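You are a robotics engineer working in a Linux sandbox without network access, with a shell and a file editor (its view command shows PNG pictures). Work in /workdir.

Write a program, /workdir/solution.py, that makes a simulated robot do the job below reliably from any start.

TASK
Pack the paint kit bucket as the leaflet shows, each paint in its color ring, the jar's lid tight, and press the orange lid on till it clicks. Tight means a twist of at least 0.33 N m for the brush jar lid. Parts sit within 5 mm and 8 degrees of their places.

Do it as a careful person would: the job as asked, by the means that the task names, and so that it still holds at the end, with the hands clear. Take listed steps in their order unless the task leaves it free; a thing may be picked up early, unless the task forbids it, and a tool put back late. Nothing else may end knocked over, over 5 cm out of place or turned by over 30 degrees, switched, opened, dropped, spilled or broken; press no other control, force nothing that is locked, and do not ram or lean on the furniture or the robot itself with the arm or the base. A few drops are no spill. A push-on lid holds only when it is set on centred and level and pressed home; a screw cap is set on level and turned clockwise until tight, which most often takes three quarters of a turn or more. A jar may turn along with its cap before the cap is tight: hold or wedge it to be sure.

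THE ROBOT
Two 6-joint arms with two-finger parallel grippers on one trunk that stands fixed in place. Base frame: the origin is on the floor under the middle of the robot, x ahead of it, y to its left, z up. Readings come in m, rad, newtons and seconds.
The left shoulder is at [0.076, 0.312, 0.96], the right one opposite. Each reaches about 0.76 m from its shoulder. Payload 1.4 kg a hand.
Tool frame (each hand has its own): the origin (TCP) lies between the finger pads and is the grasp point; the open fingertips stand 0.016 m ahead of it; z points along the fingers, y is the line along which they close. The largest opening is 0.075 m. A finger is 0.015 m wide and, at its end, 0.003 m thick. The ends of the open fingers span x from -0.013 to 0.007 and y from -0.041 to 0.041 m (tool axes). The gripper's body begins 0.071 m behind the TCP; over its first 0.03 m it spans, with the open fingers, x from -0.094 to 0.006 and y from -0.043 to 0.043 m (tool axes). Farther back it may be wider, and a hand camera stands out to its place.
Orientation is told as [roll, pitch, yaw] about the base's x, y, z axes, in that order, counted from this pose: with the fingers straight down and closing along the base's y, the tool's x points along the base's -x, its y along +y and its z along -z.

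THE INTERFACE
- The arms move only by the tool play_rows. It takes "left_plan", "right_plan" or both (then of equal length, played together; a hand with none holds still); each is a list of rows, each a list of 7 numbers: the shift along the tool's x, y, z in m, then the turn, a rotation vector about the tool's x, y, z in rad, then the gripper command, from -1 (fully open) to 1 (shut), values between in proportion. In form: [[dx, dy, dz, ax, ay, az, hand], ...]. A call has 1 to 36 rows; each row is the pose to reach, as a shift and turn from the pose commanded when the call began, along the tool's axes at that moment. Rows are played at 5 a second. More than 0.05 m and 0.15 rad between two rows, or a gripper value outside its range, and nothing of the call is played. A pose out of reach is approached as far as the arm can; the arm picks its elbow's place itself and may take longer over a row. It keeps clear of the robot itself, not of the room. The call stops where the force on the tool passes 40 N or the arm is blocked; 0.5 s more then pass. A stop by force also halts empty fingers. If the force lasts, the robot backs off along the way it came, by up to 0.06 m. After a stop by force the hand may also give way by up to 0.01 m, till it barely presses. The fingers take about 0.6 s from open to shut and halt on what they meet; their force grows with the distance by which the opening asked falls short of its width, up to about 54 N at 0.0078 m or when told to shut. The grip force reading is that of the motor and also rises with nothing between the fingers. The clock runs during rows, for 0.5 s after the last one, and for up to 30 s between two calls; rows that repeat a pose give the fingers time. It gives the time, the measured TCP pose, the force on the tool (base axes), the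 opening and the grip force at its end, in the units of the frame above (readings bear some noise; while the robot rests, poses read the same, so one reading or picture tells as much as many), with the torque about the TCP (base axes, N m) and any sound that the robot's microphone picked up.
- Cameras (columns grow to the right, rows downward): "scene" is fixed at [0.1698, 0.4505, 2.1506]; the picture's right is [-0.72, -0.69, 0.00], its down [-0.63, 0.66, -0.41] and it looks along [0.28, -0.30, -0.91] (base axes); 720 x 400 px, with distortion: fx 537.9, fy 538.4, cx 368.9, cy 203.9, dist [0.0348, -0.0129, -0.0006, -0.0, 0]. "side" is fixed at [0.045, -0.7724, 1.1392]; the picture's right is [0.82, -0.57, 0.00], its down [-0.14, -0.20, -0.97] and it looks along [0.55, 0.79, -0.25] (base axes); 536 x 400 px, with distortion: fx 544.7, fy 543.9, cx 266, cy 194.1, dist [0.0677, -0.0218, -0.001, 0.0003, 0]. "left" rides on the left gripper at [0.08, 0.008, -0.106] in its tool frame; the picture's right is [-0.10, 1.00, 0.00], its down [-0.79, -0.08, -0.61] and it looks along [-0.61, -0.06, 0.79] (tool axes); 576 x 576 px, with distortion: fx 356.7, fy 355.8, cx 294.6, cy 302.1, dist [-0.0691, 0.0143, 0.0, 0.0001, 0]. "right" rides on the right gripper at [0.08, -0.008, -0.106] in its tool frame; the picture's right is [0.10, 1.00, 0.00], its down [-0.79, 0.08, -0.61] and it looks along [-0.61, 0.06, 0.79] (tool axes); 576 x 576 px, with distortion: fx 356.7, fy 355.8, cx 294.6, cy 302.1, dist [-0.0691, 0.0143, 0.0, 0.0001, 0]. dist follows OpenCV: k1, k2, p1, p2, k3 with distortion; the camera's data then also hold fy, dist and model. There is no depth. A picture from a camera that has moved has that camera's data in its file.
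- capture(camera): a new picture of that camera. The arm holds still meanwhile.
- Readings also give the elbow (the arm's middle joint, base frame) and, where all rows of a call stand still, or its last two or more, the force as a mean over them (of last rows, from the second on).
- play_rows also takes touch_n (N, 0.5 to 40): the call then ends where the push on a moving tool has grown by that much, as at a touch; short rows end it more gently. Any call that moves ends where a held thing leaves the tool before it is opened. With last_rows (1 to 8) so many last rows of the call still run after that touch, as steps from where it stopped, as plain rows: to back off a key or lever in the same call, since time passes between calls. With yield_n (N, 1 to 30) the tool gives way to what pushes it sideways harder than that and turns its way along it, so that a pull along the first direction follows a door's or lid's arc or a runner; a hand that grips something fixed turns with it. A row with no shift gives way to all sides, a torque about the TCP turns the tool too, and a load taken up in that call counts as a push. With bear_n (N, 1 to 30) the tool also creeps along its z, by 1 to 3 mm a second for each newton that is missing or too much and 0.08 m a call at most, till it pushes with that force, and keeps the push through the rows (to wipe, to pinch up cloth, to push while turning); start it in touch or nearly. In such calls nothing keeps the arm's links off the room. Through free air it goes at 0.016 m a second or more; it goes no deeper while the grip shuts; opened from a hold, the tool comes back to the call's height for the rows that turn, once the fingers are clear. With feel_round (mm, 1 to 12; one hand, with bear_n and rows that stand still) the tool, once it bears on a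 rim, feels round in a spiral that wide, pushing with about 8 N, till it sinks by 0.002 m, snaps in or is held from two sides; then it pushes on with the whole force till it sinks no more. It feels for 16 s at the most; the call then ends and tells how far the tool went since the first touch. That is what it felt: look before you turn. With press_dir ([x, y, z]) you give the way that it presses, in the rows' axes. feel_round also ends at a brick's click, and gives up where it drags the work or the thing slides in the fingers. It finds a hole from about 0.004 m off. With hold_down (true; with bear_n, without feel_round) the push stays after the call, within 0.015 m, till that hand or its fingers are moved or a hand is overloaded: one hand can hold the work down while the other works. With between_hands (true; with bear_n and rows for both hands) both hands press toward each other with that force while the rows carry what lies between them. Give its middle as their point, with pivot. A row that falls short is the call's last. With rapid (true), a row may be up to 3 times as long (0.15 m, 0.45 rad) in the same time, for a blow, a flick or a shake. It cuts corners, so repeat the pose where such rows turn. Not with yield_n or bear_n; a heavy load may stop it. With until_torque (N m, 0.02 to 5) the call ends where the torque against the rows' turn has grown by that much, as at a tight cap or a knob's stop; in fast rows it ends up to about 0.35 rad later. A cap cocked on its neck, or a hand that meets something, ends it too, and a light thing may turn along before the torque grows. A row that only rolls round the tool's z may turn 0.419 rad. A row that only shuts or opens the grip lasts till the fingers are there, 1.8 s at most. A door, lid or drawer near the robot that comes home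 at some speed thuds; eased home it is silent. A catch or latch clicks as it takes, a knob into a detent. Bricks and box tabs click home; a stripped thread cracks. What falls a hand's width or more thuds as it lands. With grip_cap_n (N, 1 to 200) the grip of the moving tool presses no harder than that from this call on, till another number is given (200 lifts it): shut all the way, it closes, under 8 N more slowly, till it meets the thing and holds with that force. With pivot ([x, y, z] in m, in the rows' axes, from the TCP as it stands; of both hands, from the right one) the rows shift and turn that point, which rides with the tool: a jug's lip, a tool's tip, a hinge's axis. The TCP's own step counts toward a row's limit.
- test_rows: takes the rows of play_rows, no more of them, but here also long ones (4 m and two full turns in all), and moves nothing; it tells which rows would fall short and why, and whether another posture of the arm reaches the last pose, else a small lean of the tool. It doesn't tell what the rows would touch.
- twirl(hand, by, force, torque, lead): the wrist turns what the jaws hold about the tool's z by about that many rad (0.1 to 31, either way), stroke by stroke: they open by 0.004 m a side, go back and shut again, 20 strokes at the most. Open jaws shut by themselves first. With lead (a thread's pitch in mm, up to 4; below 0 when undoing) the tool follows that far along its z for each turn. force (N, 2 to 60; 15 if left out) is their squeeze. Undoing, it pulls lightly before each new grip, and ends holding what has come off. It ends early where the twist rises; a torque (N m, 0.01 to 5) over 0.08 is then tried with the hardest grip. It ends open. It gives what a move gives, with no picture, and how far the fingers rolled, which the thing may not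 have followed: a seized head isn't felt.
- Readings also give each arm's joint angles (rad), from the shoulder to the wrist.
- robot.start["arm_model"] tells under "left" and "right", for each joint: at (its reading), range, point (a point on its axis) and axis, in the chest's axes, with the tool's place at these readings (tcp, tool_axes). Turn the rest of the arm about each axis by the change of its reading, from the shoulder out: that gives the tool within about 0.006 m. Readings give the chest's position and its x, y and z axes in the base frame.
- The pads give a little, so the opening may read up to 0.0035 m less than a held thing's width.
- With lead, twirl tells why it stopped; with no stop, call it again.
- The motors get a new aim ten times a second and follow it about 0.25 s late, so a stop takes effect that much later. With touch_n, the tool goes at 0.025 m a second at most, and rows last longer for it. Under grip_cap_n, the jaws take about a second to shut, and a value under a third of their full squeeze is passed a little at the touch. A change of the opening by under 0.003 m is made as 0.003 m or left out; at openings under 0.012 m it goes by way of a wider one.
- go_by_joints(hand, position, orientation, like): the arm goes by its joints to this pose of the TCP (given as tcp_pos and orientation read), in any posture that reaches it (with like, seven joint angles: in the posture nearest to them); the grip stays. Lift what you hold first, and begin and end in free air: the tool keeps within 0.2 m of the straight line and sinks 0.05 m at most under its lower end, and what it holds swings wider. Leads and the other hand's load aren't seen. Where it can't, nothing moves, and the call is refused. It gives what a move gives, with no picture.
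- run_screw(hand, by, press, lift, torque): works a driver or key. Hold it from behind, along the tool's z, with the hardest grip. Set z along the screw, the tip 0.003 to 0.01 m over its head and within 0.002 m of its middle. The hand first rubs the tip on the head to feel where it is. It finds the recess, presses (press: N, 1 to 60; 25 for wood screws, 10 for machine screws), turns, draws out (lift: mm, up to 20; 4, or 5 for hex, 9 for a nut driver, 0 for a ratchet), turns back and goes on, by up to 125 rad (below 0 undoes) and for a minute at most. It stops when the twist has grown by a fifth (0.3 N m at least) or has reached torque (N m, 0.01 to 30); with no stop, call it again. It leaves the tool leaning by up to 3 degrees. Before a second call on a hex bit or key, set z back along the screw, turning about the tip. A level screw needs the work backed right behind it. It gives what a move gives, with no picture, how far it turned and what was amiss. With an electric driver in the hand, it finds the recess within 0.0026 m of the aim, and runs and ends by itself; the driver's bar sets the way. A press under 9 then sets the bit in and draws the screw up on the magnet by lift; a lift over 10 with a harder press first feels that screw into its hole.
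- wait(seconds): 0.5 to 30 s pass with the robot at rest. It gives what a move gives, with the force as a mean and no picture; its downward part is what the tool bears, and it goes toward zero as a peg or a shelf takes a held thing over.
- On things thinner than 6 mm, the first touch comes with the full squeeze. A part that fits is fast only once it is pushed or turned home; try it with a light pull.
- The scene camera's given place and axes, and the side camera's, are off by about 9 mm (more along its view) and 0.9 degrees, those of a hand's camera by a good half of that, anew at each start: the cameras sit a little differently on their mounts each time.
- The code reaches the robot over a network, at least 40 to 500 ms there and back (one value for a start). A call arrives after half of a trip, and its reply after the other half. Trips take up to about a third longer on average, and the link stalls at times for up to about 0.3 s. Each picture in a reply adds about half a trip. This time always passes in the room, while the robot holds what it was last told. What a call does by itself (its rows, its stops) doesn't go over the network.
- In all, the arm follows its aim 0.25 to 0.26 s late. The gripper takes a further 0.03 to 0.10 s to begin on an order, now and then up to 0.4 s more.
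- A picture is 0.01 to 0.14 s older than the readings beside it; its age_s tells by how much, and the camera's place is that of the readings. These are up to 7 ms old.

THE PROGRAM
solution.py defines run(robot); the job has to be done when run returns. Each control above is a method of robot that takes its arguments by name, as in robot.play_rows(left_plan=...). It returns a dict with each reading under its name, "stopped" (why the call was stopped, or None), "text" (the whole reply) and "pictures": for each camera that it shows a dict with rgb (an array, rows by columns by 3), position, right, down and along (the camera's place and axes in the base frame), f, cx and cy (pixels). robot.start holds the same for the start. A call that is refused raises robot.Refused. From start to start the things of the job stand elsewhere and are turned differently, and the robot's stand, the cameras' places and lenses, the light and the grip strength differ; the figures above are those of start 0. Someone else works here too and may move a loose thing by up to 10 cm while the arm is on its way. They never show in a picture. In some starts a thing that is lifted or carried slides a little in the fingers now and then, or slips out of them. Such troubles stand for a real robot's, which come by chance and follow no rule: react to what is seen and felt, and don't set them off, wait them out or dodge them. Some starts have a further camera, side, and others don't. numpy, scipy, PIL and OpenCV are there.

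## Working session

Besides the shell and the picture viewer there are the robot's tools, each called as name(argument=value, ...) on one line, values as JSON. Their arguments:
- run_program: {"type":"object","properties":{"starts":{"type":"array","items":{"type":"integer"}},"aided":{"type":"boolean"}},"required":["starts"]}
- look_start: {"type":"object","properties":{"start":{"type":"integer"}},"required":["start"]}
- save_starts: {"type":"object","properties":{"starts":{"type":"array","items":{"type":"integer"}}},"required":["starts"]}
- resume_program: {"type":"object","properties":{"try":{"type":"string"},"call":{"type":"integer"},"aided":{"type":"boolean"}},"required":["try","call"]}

Start 0 reads:
time_s: 0.0
left_tcp_pos: [0.246, 0.4835, 1.0081]
left_orientation: [0.011, 0.007, 0.01]
left_ft_force: [0.4, 0.4, 0.2]
left_torque: [0.02, -0.02, 0.0]
left_opening: 0.0749
left_finger_force: 0.0
left_joint angles: [-0.668, 0.087, 0.0, 1.623, 1.429, 1.583, -0.658]
left_elbow: [0.094, 0.327, 1.2229]
right_tcp_pos: [0.2526, -0.1048, 1.0103]
right_orientation: [0.002, -0.007, 0.011]
right_ft_force: [0.3, 0.9, 0.3]
right_torque: [0.0, -0.01, 0.01]
right_opening: 0.0749
right_finger_force: 0.1
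right_joint angles: [0.693, 0.131, 0.0, 1.564, 1.44, 1.574, 0.682]
right_elbow: [0.1019, -0.2651, 1.2222]
chest position: [0.0, 0.0, 0.9602]
chest axes: [[1.0, 0.0, 0.0], [0.0, 1.0, 0.0], [0.0, 0.0, 1.0]]
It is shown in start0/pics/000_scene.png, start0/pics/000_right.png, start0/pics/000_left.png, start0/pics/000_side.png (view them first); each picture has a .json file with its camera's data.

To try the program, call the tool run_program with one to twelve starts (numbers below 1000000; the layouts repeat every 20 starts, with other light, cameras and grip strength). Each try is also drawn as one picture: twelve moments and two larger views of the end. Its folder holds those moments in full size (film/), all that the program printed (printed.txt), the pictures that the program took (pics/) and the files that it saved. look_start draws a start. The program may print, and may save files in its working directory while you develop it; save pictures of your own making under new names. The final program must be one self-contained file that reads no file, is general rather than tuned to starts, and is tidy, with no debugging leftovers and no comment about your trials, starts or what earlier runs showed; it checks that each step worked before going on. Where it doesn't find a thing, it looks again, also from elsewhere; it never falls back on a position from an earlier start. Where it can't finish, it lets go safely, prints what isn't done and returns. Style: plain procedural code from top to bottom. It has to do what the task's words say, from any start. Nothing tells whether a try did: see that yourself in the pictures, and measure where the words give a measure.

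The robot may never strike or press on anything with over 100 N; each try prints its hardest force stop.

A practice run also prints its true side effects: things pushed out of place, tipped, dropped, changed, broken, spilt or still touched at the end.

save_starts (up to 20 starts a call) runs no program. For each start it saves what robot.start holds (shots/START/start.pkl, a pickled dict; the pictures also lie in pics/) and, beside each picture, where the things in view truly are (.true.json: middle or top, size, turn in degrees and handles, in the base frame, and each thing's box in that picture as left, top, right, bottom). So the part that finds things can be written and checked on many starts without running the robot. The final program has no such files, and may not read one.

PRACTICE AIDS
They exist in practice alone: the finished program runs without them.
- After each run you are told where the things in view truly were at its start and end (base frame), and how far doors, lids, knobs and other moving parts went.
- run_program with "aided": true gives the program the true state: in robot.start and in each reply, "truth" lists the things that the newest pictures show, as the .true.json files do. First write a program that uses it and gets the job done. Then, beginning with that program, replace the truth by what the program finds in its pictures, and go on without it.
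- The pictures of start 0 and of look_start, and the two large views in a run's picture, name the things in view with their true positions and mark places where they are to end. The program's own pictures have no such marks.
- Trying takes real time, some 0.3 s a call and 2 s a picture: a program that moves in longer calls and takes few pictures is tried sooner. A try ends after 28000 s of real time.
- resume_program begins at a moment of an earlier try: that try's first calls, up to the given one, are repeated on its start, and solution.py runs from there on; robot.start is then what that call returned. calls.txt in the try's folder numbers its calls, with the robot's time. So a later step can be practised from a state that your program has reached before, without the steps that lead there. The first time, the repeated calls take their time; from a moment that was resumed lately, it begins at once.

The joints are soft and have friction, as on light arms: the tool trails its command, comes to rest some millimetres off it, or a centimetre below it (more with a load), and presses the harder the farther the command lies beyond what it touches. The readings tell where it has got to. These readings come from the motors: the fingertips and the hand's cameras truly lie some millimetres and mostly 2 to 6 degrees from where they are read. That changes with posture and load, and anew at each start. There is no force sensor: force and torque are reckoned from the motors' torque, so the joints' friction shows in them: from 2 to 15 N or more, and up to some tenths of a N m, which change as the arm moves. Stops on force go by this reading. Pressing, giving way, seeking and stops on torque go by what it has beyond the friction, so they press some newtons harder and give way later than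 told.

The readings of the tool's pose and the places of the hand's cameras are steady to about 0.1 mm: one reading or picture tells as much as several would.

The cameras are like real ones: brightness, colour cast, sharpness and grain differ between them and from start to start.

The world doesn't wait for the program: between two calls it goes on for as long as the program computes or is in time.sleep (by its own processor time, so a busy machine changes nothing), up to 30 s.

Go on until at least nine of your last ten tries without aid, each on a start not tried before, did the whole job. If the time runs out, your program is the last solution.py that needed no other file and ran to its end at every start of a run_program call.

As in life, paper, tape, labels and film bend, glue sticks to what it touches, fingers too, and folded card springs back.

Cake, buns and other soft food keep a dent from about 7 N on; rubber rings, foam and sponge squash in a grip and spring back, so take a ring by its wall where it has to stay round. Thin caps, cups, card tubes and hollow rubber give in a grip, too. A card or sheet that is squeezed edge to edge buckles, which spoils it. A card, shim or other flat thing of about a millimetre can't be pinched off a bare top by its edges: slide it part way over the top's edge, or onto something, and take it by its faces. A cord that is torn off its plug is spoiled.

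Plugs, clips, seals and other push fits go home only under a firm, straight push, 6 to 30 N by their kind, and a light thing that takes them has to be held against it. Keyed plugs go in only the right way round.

```bash
cd /workdir; ls -laR . | head -60; for f in start0/pics/*.json; do echo $f; cat $f; echo; done; nproc; free -g; python3 -V
```

```text
.:
total 16
drwxr-xr-x  4 agent agent 4096 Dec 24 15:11 .
drwxr-xr-x 22 root  root  4096 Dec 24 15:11 ..
drwxr-xr-x  2 agent agent 4096 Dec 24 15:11 pics
drwxr-xr-x  3 agent agent 4096 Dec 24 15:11 start0

./pics:
total 8
drwxr-xr-x 2 agent agent 4096 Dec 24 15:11 .
drwxr-xr-x 4 agent agent 4096 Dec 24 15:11 ..

./start0:
total 12
drwxr-xr-x 3 agent agent 4096 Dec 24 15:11 .
drwxr-xr-x 4 agent agent 4096 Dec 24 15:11 ..
drwxr-xr-x 2 agent agent 4096 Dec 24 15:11 pics

./start0/pics:
total 1708
drwxr-xr-x 2 agent agent   4096 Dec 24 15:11 .
drwxr-xr-x 3 agent agent   4096 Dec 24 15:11 ..
-rw-r--r-- 1 agent agent    273 Jan  1  1970 000_left.json
-rw-r--r-- 1 agent agent 423022 Jan  1  1970 000_left.png
-rw-r--r-- 1 agent agent    272 Jan  1  1970 000_right.json
-rw-r--r-- 1 agent agent 498724 Jan  1  1970 000_right.png
-rw-r--r-- 1 agent agent    273 Jan  1  1970 000_scene.json
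-rw-r--r-- 1 agent agent 503675 Jan  1  1970 000_scene.png
-rw-r--r-- 1 agent agent    275 Jan  1  1970 000_side.json
-rw-r--r-- 1 agent agent 292739 Jan  1  1970 000_side.png
start0/pics/000_left.json
{"position": [0.1668, 0.4894, 1.1159], "right": [0.0881, 0.9961, 0.0098], "down": [0.7912, -0.0758, 0.6069], "along": [0.6052, -0.0457, -0.7948], "f": 356.7, "cx": 294.6, "cy": 302.1, "fy": 355.8, "dist": [-0.0691, 0.0143, 0.0, 0.0001, 0], "model": "radial", "age_s": 0.11}
start0/pics/000_right.json
{"position": [0.1716, -0.1145, 1.1163], "right": [-0.1078, 0.9942, 0.001], "down": [0.781, 0.0841, 0.6189], "along": [0.6151, 0.0675, -0.7855], "f": 356.7, "cx": 294.6, "cy": 302.1, "fy": 355.8, "dist": [-0.0691, 0.0143, 0.0, 0.0001, 0], "model": "radial", "age_s": 0.088}
start0/pics/000_scene.json
{"position": [0.1698, 0.4505, 2.1506], "right": [-0.72, -0.6939, 0.0], "down": [-0.633, 0.6568, -0.4098], "along": [0.2844, -0.2951, -0.9122], "f": 537.9, "cx": 368.9, "cy": 203.9, "fy": 538.4, "dist": [0.0348, -0.0129, -0.0006, -0.0, 0], "model": "radial", "age_s": 0.105}
start0/pics/000_side.json
{"position": [0.045, -0.7724, 1.1392], "right": [0.8204, -0.5718, 0.0], "down": [-0.1426, -0.2045, -0.9684], "along": [0.5538, 0.7945, -0.2493], "f": 544.7, "cx": 266.0, "cy": 194.1, "fy": 543.9, "dist": [0.0677, -0.0218, -0.001, 0.0003, 0], "model": "radial", "age_s": 0.11}
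2
               total        used        free      shared  buff/cache   available
Mem:               3           0           3           0           0           3
Swap:              0           0           0
Python 3.13.15
```

View /workdir/start0/pics/000_scene.png

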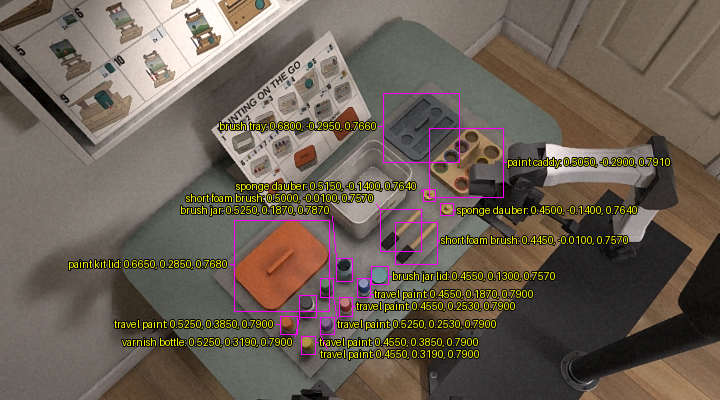

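View /workdir/start0/pics/000_right.png

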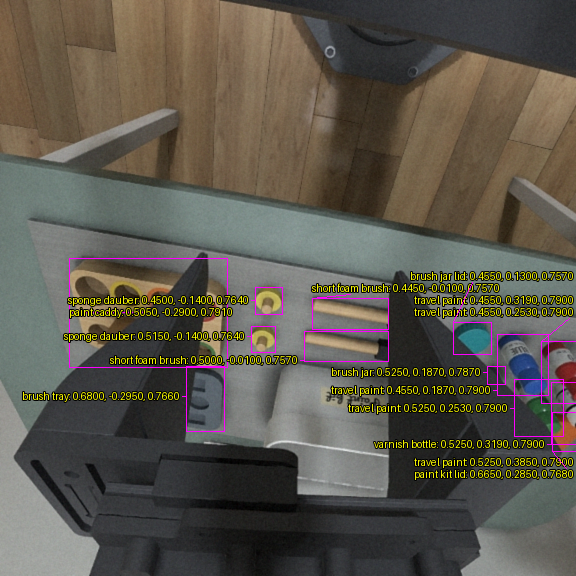

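View /workdir/start0/pics/000_left.png

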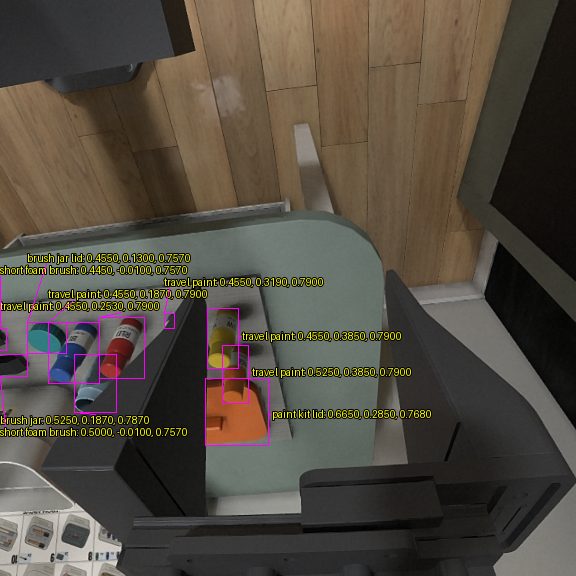

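View /workdir/start0/pics/000_side.png

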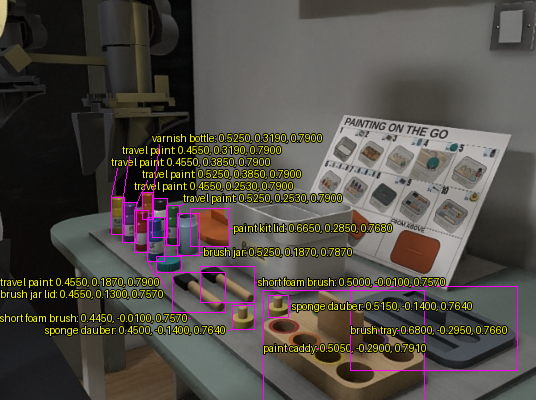

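save_starts(starts=[0,1,2,3,4,5,6,7,8,9,10,11,12,13,14,15,16,17,18,19])

```text
shots/0: start.pkl, pics/000_scene.true.json, pics/000_right.true.json, pics/000_left.true.json, pics/000_side.true.json
shots/1: start.pkl, pics/000_scene.true.json, pics/000_right.true.json, pics/000_left.true.json, pics/000_side.true.json
shots/2: start.pkl, pics/000_scene.true.json, pics/000_right.true.json, pics/000_left.true.json, pics/000_side.true.json
shots/3: start.pkl, pics/000_scene.true.json, pics/000_right.true.json, pics/000_left.true.json, pics/000_side.true.json
shots/4: start.pkl, pics/000_scene.true.json, pics/000_right.true.json, pics/000_left.true.json, pics/000_side.true.json
shots/5: start.pkl, pics/000_scene.true.json, pics/000_right.true.json, pics/000_left.true.json, pics/000_side.true.json
shots/6: start.pkl, pics/000_scene.true.json, pics/000_right.true.json, pics/000_left.true.json, pics/000_side.true.json
shots/7: start.pkl, pics/000_scene.true.json, pics/000_right.true.json, pics/000_left.true.json, pics/000_side.true.json
shots/8: start.pkl, pics/000_scene.true.json, pics/000_right.true.json, pics/000_left.true.json, pics/000_side.true.json
shots/9: start.pkl, pics/000_scene.true.json, pics/000_right.true.json, pics/000_left.true.json, pics/000_side.true.json
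shots/10: start.pkl, pics/000_scene.true.json, pics/000_right.true.json, pics/000_left.true.json, pics/000_side.true.json
shots/11: start.pkl, pics/000_scene.true.json, pics/000_right.true.json, pics/000_left.true.json, pics/000_side.true.json
shots/12: start.pkl, pics/000_scene.true.json, pics/000_right.true.json, pics/000_left.true.json, pics/000_side.true.json
shots/13: start.pkl, pics/000_scene.true.json, pics/000_right.true.json, pics/000_left.true.json, pics/000_side.true.json
shots/14: start.pkl, pics/000_scene.true.json, pics/000_right.true.json, pics/000_left.true.json, pics/000_side.true.json
shots/15: start.pkl, pics/000_scene.true.json, pics/000_right.true.json, pics/000_left.true.json, pics/000_side.true.json
shots/16: start.pkl, pics/000_scene.true.json, pics/000_right.true.json, pics/000_left.true.json, pics/000_side.true.json
shots/17: start.pkl, pics/000_scene.true.json, pics/000_right.true.json, pics/000_left.true.json, pics/000_side.true.json
shots/18: start.pkl, pics/000_scene.true.json, pics/000_right.true.json, pics/000_left.true.json, pics/000_side.true.json
shots/19: start.pkl, pics/000_scene.true.json, pics/000_right.true.json, pics/000_left.true.json, pics/000_side.true.json
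```

```bash
cd /workdir; ls shots/0 shots/0/pics; python3 -c "
import json
for c in ['scene','side']:
    d=json.load(open(f'shots/0/pics/000_{c}.true.json'))
    print(c, type(d))
    for x in (d if isinstance(d,list) else d.items()): print(x)
"
python3 -c "
import pickle
d=pickle.load(open('shots/0/start.pkl','rb'))
for k,v in d.items():
    if k=='pictures':
        for c,p in v.items(): print(c,{a:(b if a!='rgb' else b.shape) for a,b in p.items()})
    else: print(k,v)
"; pip list 2>/dev/null
```

```text
shots/0:
pics
start.pkl

shots/0/pics:
000_left.json
000_left.png
000_left.true.json
000_right.json
000_right.png
000_right.true.json
000_scene.json
000_scene.png
000_scene.true.json
000_side.json
000_side.png
000_side.true.json
scene <class 'dict'>
('time_s', 0.0)
('things', [{'name': 'paint caddy', 'centre': [0.505, -0.29, 0.791], 'size': [0.192, 0.132, 0.084], 'yaw': -90.0, 'tilt': 0, 'foot_top_z': [0.749, 0.833], 'box': [429, 128, 503, 197]}, {'name': 'travel paint', 'centre': [0.455, 0.253, 0.79], 'size': [0.03, 0.03, 0.082], 'yaw': -16.0, 'tilt': 0, 'foot_top_z': [0.749, 0.831], 'box': [339, 297, 352, 316]}, {'name': 'travel paint', 'centre': [0.525, 0.385, 0.79], 'size': [0.03, 0.03, 0.082], 'yaw': 95.0, 'tilt': 0, 'foot_top_z': [0.749, 0.831], 'box': [280, 316, 297, 334]}, {'name': 'travel paint', 'centre': [0.455, 0.385, 0.79], 'size': [0.03, 0.03, 0.082], 'yaw': -90.0, 'tilt': 0, 'foot_top_z': [0.749, 0.831], 'box': [301, 336, 315, 354]}, {'name': 'travel paint', 'centre': [0.525, 0.253, 0.79], 'size': [0.03, 0.03, 0.082], 'yaw': 169.0, 'tilt': 0, 'foot_top_z': [0.749, 0.831], 'box': [320, 278, 333, 297]}, {'name': 'travel paint', 'centre': [0.455, 0.187, 0.79], 'size': [0.03, 0.03, 0.082], 'yaw': 21.0, 'tilt': 0, 'foot_top_z': [0.749, 0.831], 'box': [357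, 278, 370, 297]}, {'name': 'travel paint', 'centre': [0.455, 0.319, 0.79], 'size': [0.03, 0.03, 0.082], 'yaw': -53.0, 'tilt': 0, 'foot_top_z': [0.749, 0.831], 'box': [320, 317, 334, 334]}, {'name': 'varnish bottle', 'centre': [0.525, 0.319, 0.79], 'size': [0.036, 0.036, 0.082], 'yaw': -10.0, 'tilt': 0, 'foot_top_z': [0.749, 0.831], 'box': [299, 295, 316, 317]}, {'name': 'brush jar', 'centre': [0.525, 0.187, 0.787], 'size': [0.042, 0.042, 0.076], 'yaw': -90.0, 'tilt': 0, 'foot_top_z': [0.749, 0.825], 'box': [336, 258, 352, 281]}, {'name': 'brush tray', 'centre': [0.68, -0.295, 0.766], 'size': [0.209, 0.149, 0.034], 'yaw': -90.0, 'tilt': 0, 'foot_top_z': [0.749, 0.783], 'box': [383, 93, 459, 162]}, {'name': 'short foam brush', 'centre': [0.445, -0.01, 0.757], 'size': [0.15, 0.026, 0.016], 'yaw': -90.0, 'tilt': 0, 'foot_top_z': [0.749, 0.765], 'box': [395, 222, 437, 264]}, {'name': 'sponge dauber', 'centre': [0.45, -0.14, 0.764], 'size': [0.032, 0.032, 0.03], 'yaw': -90.0, 'tilt': 0, 'foot_top_z': [0.749, 0.778], 'box': [440, 203, 453, 215]}, {'name': 'short foam brush', 'centre': [0.5, -0.01, 0.757], 'size': [0.15, 0.026, 0.016], 'yaw': -90.0, 'tilt': 0, 'foot_top_z': [0.749, 0.765], 'box': [380, 209, 421, 251]}, {'name': 'sponge dauber', 'centre': [0.515, -0.14, 0.764], 'size': [0.032, 0.032, 0.03], 'yaw': -90.0, 'tilt': 0, 'foot_top_z': [0.749, 0.778], 'box': [423, 189, 435, 201]}, {'name': 'brush jar lid', 'centre': [0.455, 0.13, 0.757], 'size': [0.045, 0.045, 0.016], 'yaw': -90.0, 'tilt': 0, 'foot_top_z': [0.749, 0.765], 'box': [371, 266, 388, 284]}, {'name': 'paint kit lid', 'centre': [0.665, 0.285, 0.768], 'size': [0.228, 0.168, 0.039], 'yaw': -90.0, 'tilt': 0, 'foot_top_z': [0.749, 0.788], 'box': [234, 220, 329, 311]}])
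side <class 'dict'>
('time_s', 0.0)
('things', [{'name': 'paint caddy', 'centre': [0.505, -0.29, 0.791], 'size': [0.192, 0.132, 0.084], 'yaw': -90.0, 'tilt': 0, 'foot_top_z': [0.749, 0.833], 'box': [263, 290, 424, 403]}, {'name': 'travel paint', 'centre': [0.455, 0.253, 0.79], 'size': [0.03, 0.03, 0.082], 'yaw': -16.0, 'tilt': 0, 'foot_top_z': [0.749, 0.831], 'box': [134, 210, 148, 252]}, {'name': 'travel paint', 'centre': [0.525, 0.385, 0.79], 'size': [0.03, 0.03, 0.082], 'yaw': 95.0, 'tilt': 0, 'foot_top_z': [0.749, 0.831], 'box': [142, 192, 153, 219]}, {'name': 'travel paint', 'centre': [0.455, 0.385, 0.79], 'size': [0.03, 0.03, 0.082], 'yaw': -90.0, 'tilt': 0, 'foot_top_z': [0.749, 0.831], 'box': [111, 197, 124, 234]}, {'name': 'travel paint', 'centre': [0.525, 0.253, 0.79], 'size': [0.03, 0.03, 0.082], 'yaw': 169.0, 'tilt': 0, 'foot_top_z': [0.749, 0.831], 'box': [166, 205, 179, 245]}, {'name': 'travel paint', 'centre': [0.455, 0.187, 0.79], 'size': [0.03, 0.03, 0.082], 'yaw': 21.0, 'tilt': 0, 'foot_top_z': [0.749, 0.831], 'box': [147, 217, 164, 261]}, {'name': 'travel paint', 'centre': [0.455, 0.319, 0.79], 'size': [0.03, 0.03, 0.082], 'yaw': -53.0, 'tilt': 0, 'foot_top_z': [0.749, 0.831], 'box': [122, 202, 136, 242]}, {'name': 'varnish bottle', 'centre': [0.525, 0.319, 0.79], 'size': [0.036, 0.036, 0.082], 'yaw': -10.0, 'tilt': 0, 'foot_top_z': [0.749, 0.831], 'box': [152, 198, 167, 237]}, {'name': 'brush jar', 'centre': [0.525, 0.187, 0.787], 'size': [0.042, 0.042, 0.076], 'yaw': -90.0, 'tilt': 0, 'foot_top_z': [0.749, 0.825], 'box': [177, 213, 199, 255]}, {'name': 'brush tray', 'centre': [0.68, -0.295, 0.766], 'size': [0.209, 0.149, 0.034], 'yaw': -90.0, 'tilt': 0, 'foot_top_z': [0.749, 0.783], 'box': [350, 286, 517, 370]}, {'name': 'short foam brush', 'centre':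 [0.445, -0.01, 0.757], 'size': [0.15, 0.026, 0.016], 'yaw': -90.0, 'tilt': 0, 'foot_top_z': [0.749, 0.765], 'box': [172, 272, 225, 312]}, {'name': 'sponge dauber', 'centre': [0.45, -0.14, 0.764], 'size': [0.032, 0.032, 0.03], 'yaw': -90.0, 'tilt': 0, 'foot_top_z': [0.749, 0.778], 'box': [232, 305, 254, 329]}, {'name': 'short foam brush', 'centre': [0.5, -0.01, 0.757], 'size': [0.15, 0.026, 0.016], 'yaw': -90.0, 'tilt': 0, 'foot_top_z': [0.749, 0.765], 'box': [200, 266, 254, 302]}, {'name': 'sponge dauber', 'centre': [0.515, -0.14, 0.764], 'size': [0.032, 0.032, 0.03], 'yaw': -90.0, 'tilt': 0, 'foot_top_z': [0.749, 0.778], 'box': [268, 295, 288, 317]}, {'name': 'brush jar lid', 'centre': [0.455, 0.13, 0.757], 'size': [0.045, 0.045, 0.016], 'yaw': -90.0, 'tilt': 0, 'foot_top_z': [0.749, 0.765], 'box': [156, 256, 181, 272]}, {'name': 'paint kit lid', 'centre': [0.665, 0.285, 0.768], 'size': [0.228, 0.168, 0.039], 'yaw': -90.0, 'tilt': 0, 'foot_top_z': [0.749, 0.788], 'box': [190, 208, 229, 246]}])
stopped None
text time_s: 0.0
left_tcp_pos: [0.246, 0.4835, 1.0081]
left_orientation: [0.011, 0.007, 0.01]
left_ft_force: [0.4, 0.4, 0.2]
left_torque: [0.02, -0.02, 0.0]
left_opening: 0.0749
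left_finger_force: 0.0
left_joint angles: [-0.668, 0.087, 0.0, 1.623, 1.429, 1.583, -0.658]
left_elbow: [0.094, 0.327, 1.2229]
right_tcp_pos: [0.2526, -0.1048, 1.0103]
right_orientation: [0.002, -0.007, 0.011]
right_ft_force: [0.3, 0.9, 0.3]
right_torque: [0.0, -0.01, 0.01]
right_opening: 0.0749
right_finger_force: 0.1
right_joint angles: [0.693, 0.131, 0.0, 1.564, 1.44, 1.574, 0.682]
right_elbow: [0.1019, -0.2651, 1.2222]
chest position: [0.0, 0.0, 0.9602]
chest axes: [[1.0, 0.0, 0.0], [0.0, 1.0, 0.0], [0.0, 0.0, 1.0]]
time_s 0.0
left_tcp_pos [0.246, 0.4835, 1.0081]
left_orientation [0.011, 0.007, 0.01]
left_ft_force [0.4, 0.4, 0.2]
left_torque [0.02, -0.02, 0.0]
left_opening 0.0749
left_finger_force 0.0
left_joint angles [-0.668, 0.087, 0.0, 1.623, 1.429, 1.583, -0.658]
left_elbow [0.094, 0.327, 1.2229]
right_tcp_pos [0.2526, -0.1048, 1.0103]
right_orientation [0.002, -0.007, 0.011]
right_ft_force [0.3, 0.9, 0.3]
right_torque [0.0, -0.01, 0.01]
right_opening 0.0749
right_finger_force 0.1
right_joint angles [0.693, 0.131, 0.0, 1.564, 1.44, 1.574, 0.682]
right_elbow [0.1019, -0.2651, 1.2222]
chest position [0.0, 0.0, 0.9602]
chest axes [[1.0, 0.0, 0.0], [0.0, 1.0, 0.0], [0.0, 0.0, 1.0]]
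scene {'position': array([0.1698, 0.4505, 2.1506]), 'right': array([-0.72  , -0.6939,  0.    ]), 'down': array([-0.633 ,  0.6568, -0.4098]), 'along': array([ 0.2844, -0.2951, -0.9122]), 'f': 537.9, 'cx': 368.9, 'cy': 203.9, 'fy': 538.4, 'dist': array([ 0.0348, -0.0129, -0.0006, -0.    ,  0.    ]), 'model': 'radial', 'age_s': 0.105, 'rgb': (400, 720, 3)}
right {'position': array([ 0.1716, -0.1145,  1.1163]), 'right': array([-0.1078,  0.9942,  0.001 ]), 'down': array([0.781 , 0.0841, 0.6189]), 'along': array([ 0.6151,  0.0675, -0.7855]), 'f': 356.7, 'cx': 294.6, 'cy': 302.1, 'fy': 355.8, 'dist': array([-0.0691,  0.0143,  0.    ,  0.0001,  0.    ]), 'model': 'radial', 'age_s': 0.088, 'rgb': (576, 576, 3)}
left {'position': array([0.1668, 0.4894, 1.1159]), 'right': array([0.0881, 0.9961, 0.0098]), 'down': array([ 0.7912, -0.0758,  0.6069]), 'along': array([ 0.6052, -0.0457, -0.7948]), 'f': 356.7, 'cx': 294.6, 'cy': 302.1, 'fy': 355.8, 'dist': array([-0.0691,  0.0143,  0.    ,  0.0001,  0.    ]), 'model': 'radial', 'age_s': 0.11, 'rgb': (576, 576, 3)}
side {'position': array([ 0.045 , -0.7724,  1.1392]), 'right': array([ 0.8204, -0.5718,  0.    ]), 'down': array([-0.1426, -0.2045, -0.9684]), 'along': array([ 0.5538,  0.7945, -0.2493]), 'f': 544.7, 'cx': 266.0, 'cy': 194.1, 'fy': 543.9, 'dist': array([ 0.0677, -0.0218, -0.001 ,  0.0003,  0.    ]), 'model': 'radial', 'age_s': 0.11, 'rgb': (400, 536, 3)}
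arm_model {'left': {'at': [-0.66811, 0.08796, 0.0, 1.62333, 1.42942, 1.58249, -0.65851], 'range': [[-2.58309, 3.01942], [-1.53589, 2.05949], [0.0, 0.0], [0.03491, 3.05433], [-1.53589, 1.53589], [0.03491, 3.10669], [-2.05949, 2.05949]], 'point': [[0.06, 0.3, -0.0409], [0.0757, 0.3124, 0.0], [0.0757, 0.3124, 0.0], [0.0939, 0.3267, 0.263], [0.2909, 0.4822, 0.2881], [0.322, 0.5068, 0.2141], [0.2907, 0.4826, 0.1788]], 'axis': [[0.0, 0.0, -1.0], [-0.6195, 0.785, 0.0], [0.0, 0.0, 0.0], [-0.6195, 0.785, 0.0], [-0.6195, 0.785, 0.0], [0.785, 0.6195, 0.001], [0.0065, -0.0098, 0.9999]], 'slides': [False, False, False, False, False, False, False], 'tcp': [0.2459, 0.4835, 0.0481], 'tool_axes': [[-0.9999, -0.0097, 0.0064], [-0.0096, 0.9999, 0.0099], [-0.0065, 0.0098, -0.9999]]}, 'right': {'at': [0.69272, 0.1316, 0.0, 1.56312, 1.44007, 1.57429, 0.6826], 'range': [[-2.58309, 3.01942], [-1.53589, 2.05949], [0.0, 0.0], [0.03491, 3.05433], [-1.53589, 1.53589], [0.03491, 3.10669], [-2.05949, 2.05949]], 'point': [[0.06, -0.3, -0.0409], [0.0754, -0.2872, 0.0], [0.0754, -0.2872, 0.0], [0.102, -0.2651, 0.2617], [0.2948, -0.1051, 0.291], [0.3256, -0.0795, 0.2172], [0.2955, -0.1047, 0.1817]], 'axis': [[0.0, 0.0, 1.0], [-0.6387, 0.7695, 0.0], [0.0, 0.0, 0.0], [-0.6387, 0.7695, 0.0], [-0.6387, 0.7695, 0.0], [-0.7695, -0.6387, -0.0067], [0.0074, 0.0016, -1.0]], 'slides': [False, False, False, False, False, False, False], 'tcp': [0.2525, -0.1049, 0.0503], 'tool_axes': [[-0.9999, -0.0101, -0.0074], [-0.0102, 0.9999, 0.0016], [0.0074, 0.0016, -1.0]]}}
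```

```bash
cd /workdir; mkdir -p tmp; python3 -c "
from PIL import Image
im=Image.open('shots/0/pics/000_scene.png'); im.crop((190,20,520,380)).resize((1320,1440),Image.LANCZOS).save('tmp/a.png')
im=Image.open('shots/0/pics/000_side.png'); im.crop((90,100,536,400)).resize((1338,900),Image.LANCZOS).save('tmp/b.png')
ims=[Image.open(f'shots/{i}/pics/000_scene.png') for i in range(20)]
print([i.size for i in ims])
for k in range(2):
  W=Image.new('RGB',(720*3,400*4))
  for j,i in enumerate(ims[k*10:k*10+10]): W.paste(i,((j%3)*720,(j//3)*400))
  W.save(f'tmp/m{k}.png')
"
```

```text
[(720, 400), (720, 400), (720, 400), (720, 400), (720, 400), (720, 400), (720, 400), (720, 400), (720, 400), (720, 400), (720, 400), (720, 400), (720, 400), (720, 400), (720, 400), (720, 400), (720, 400), (720, 400), (720, 400), (720, 400)]
```

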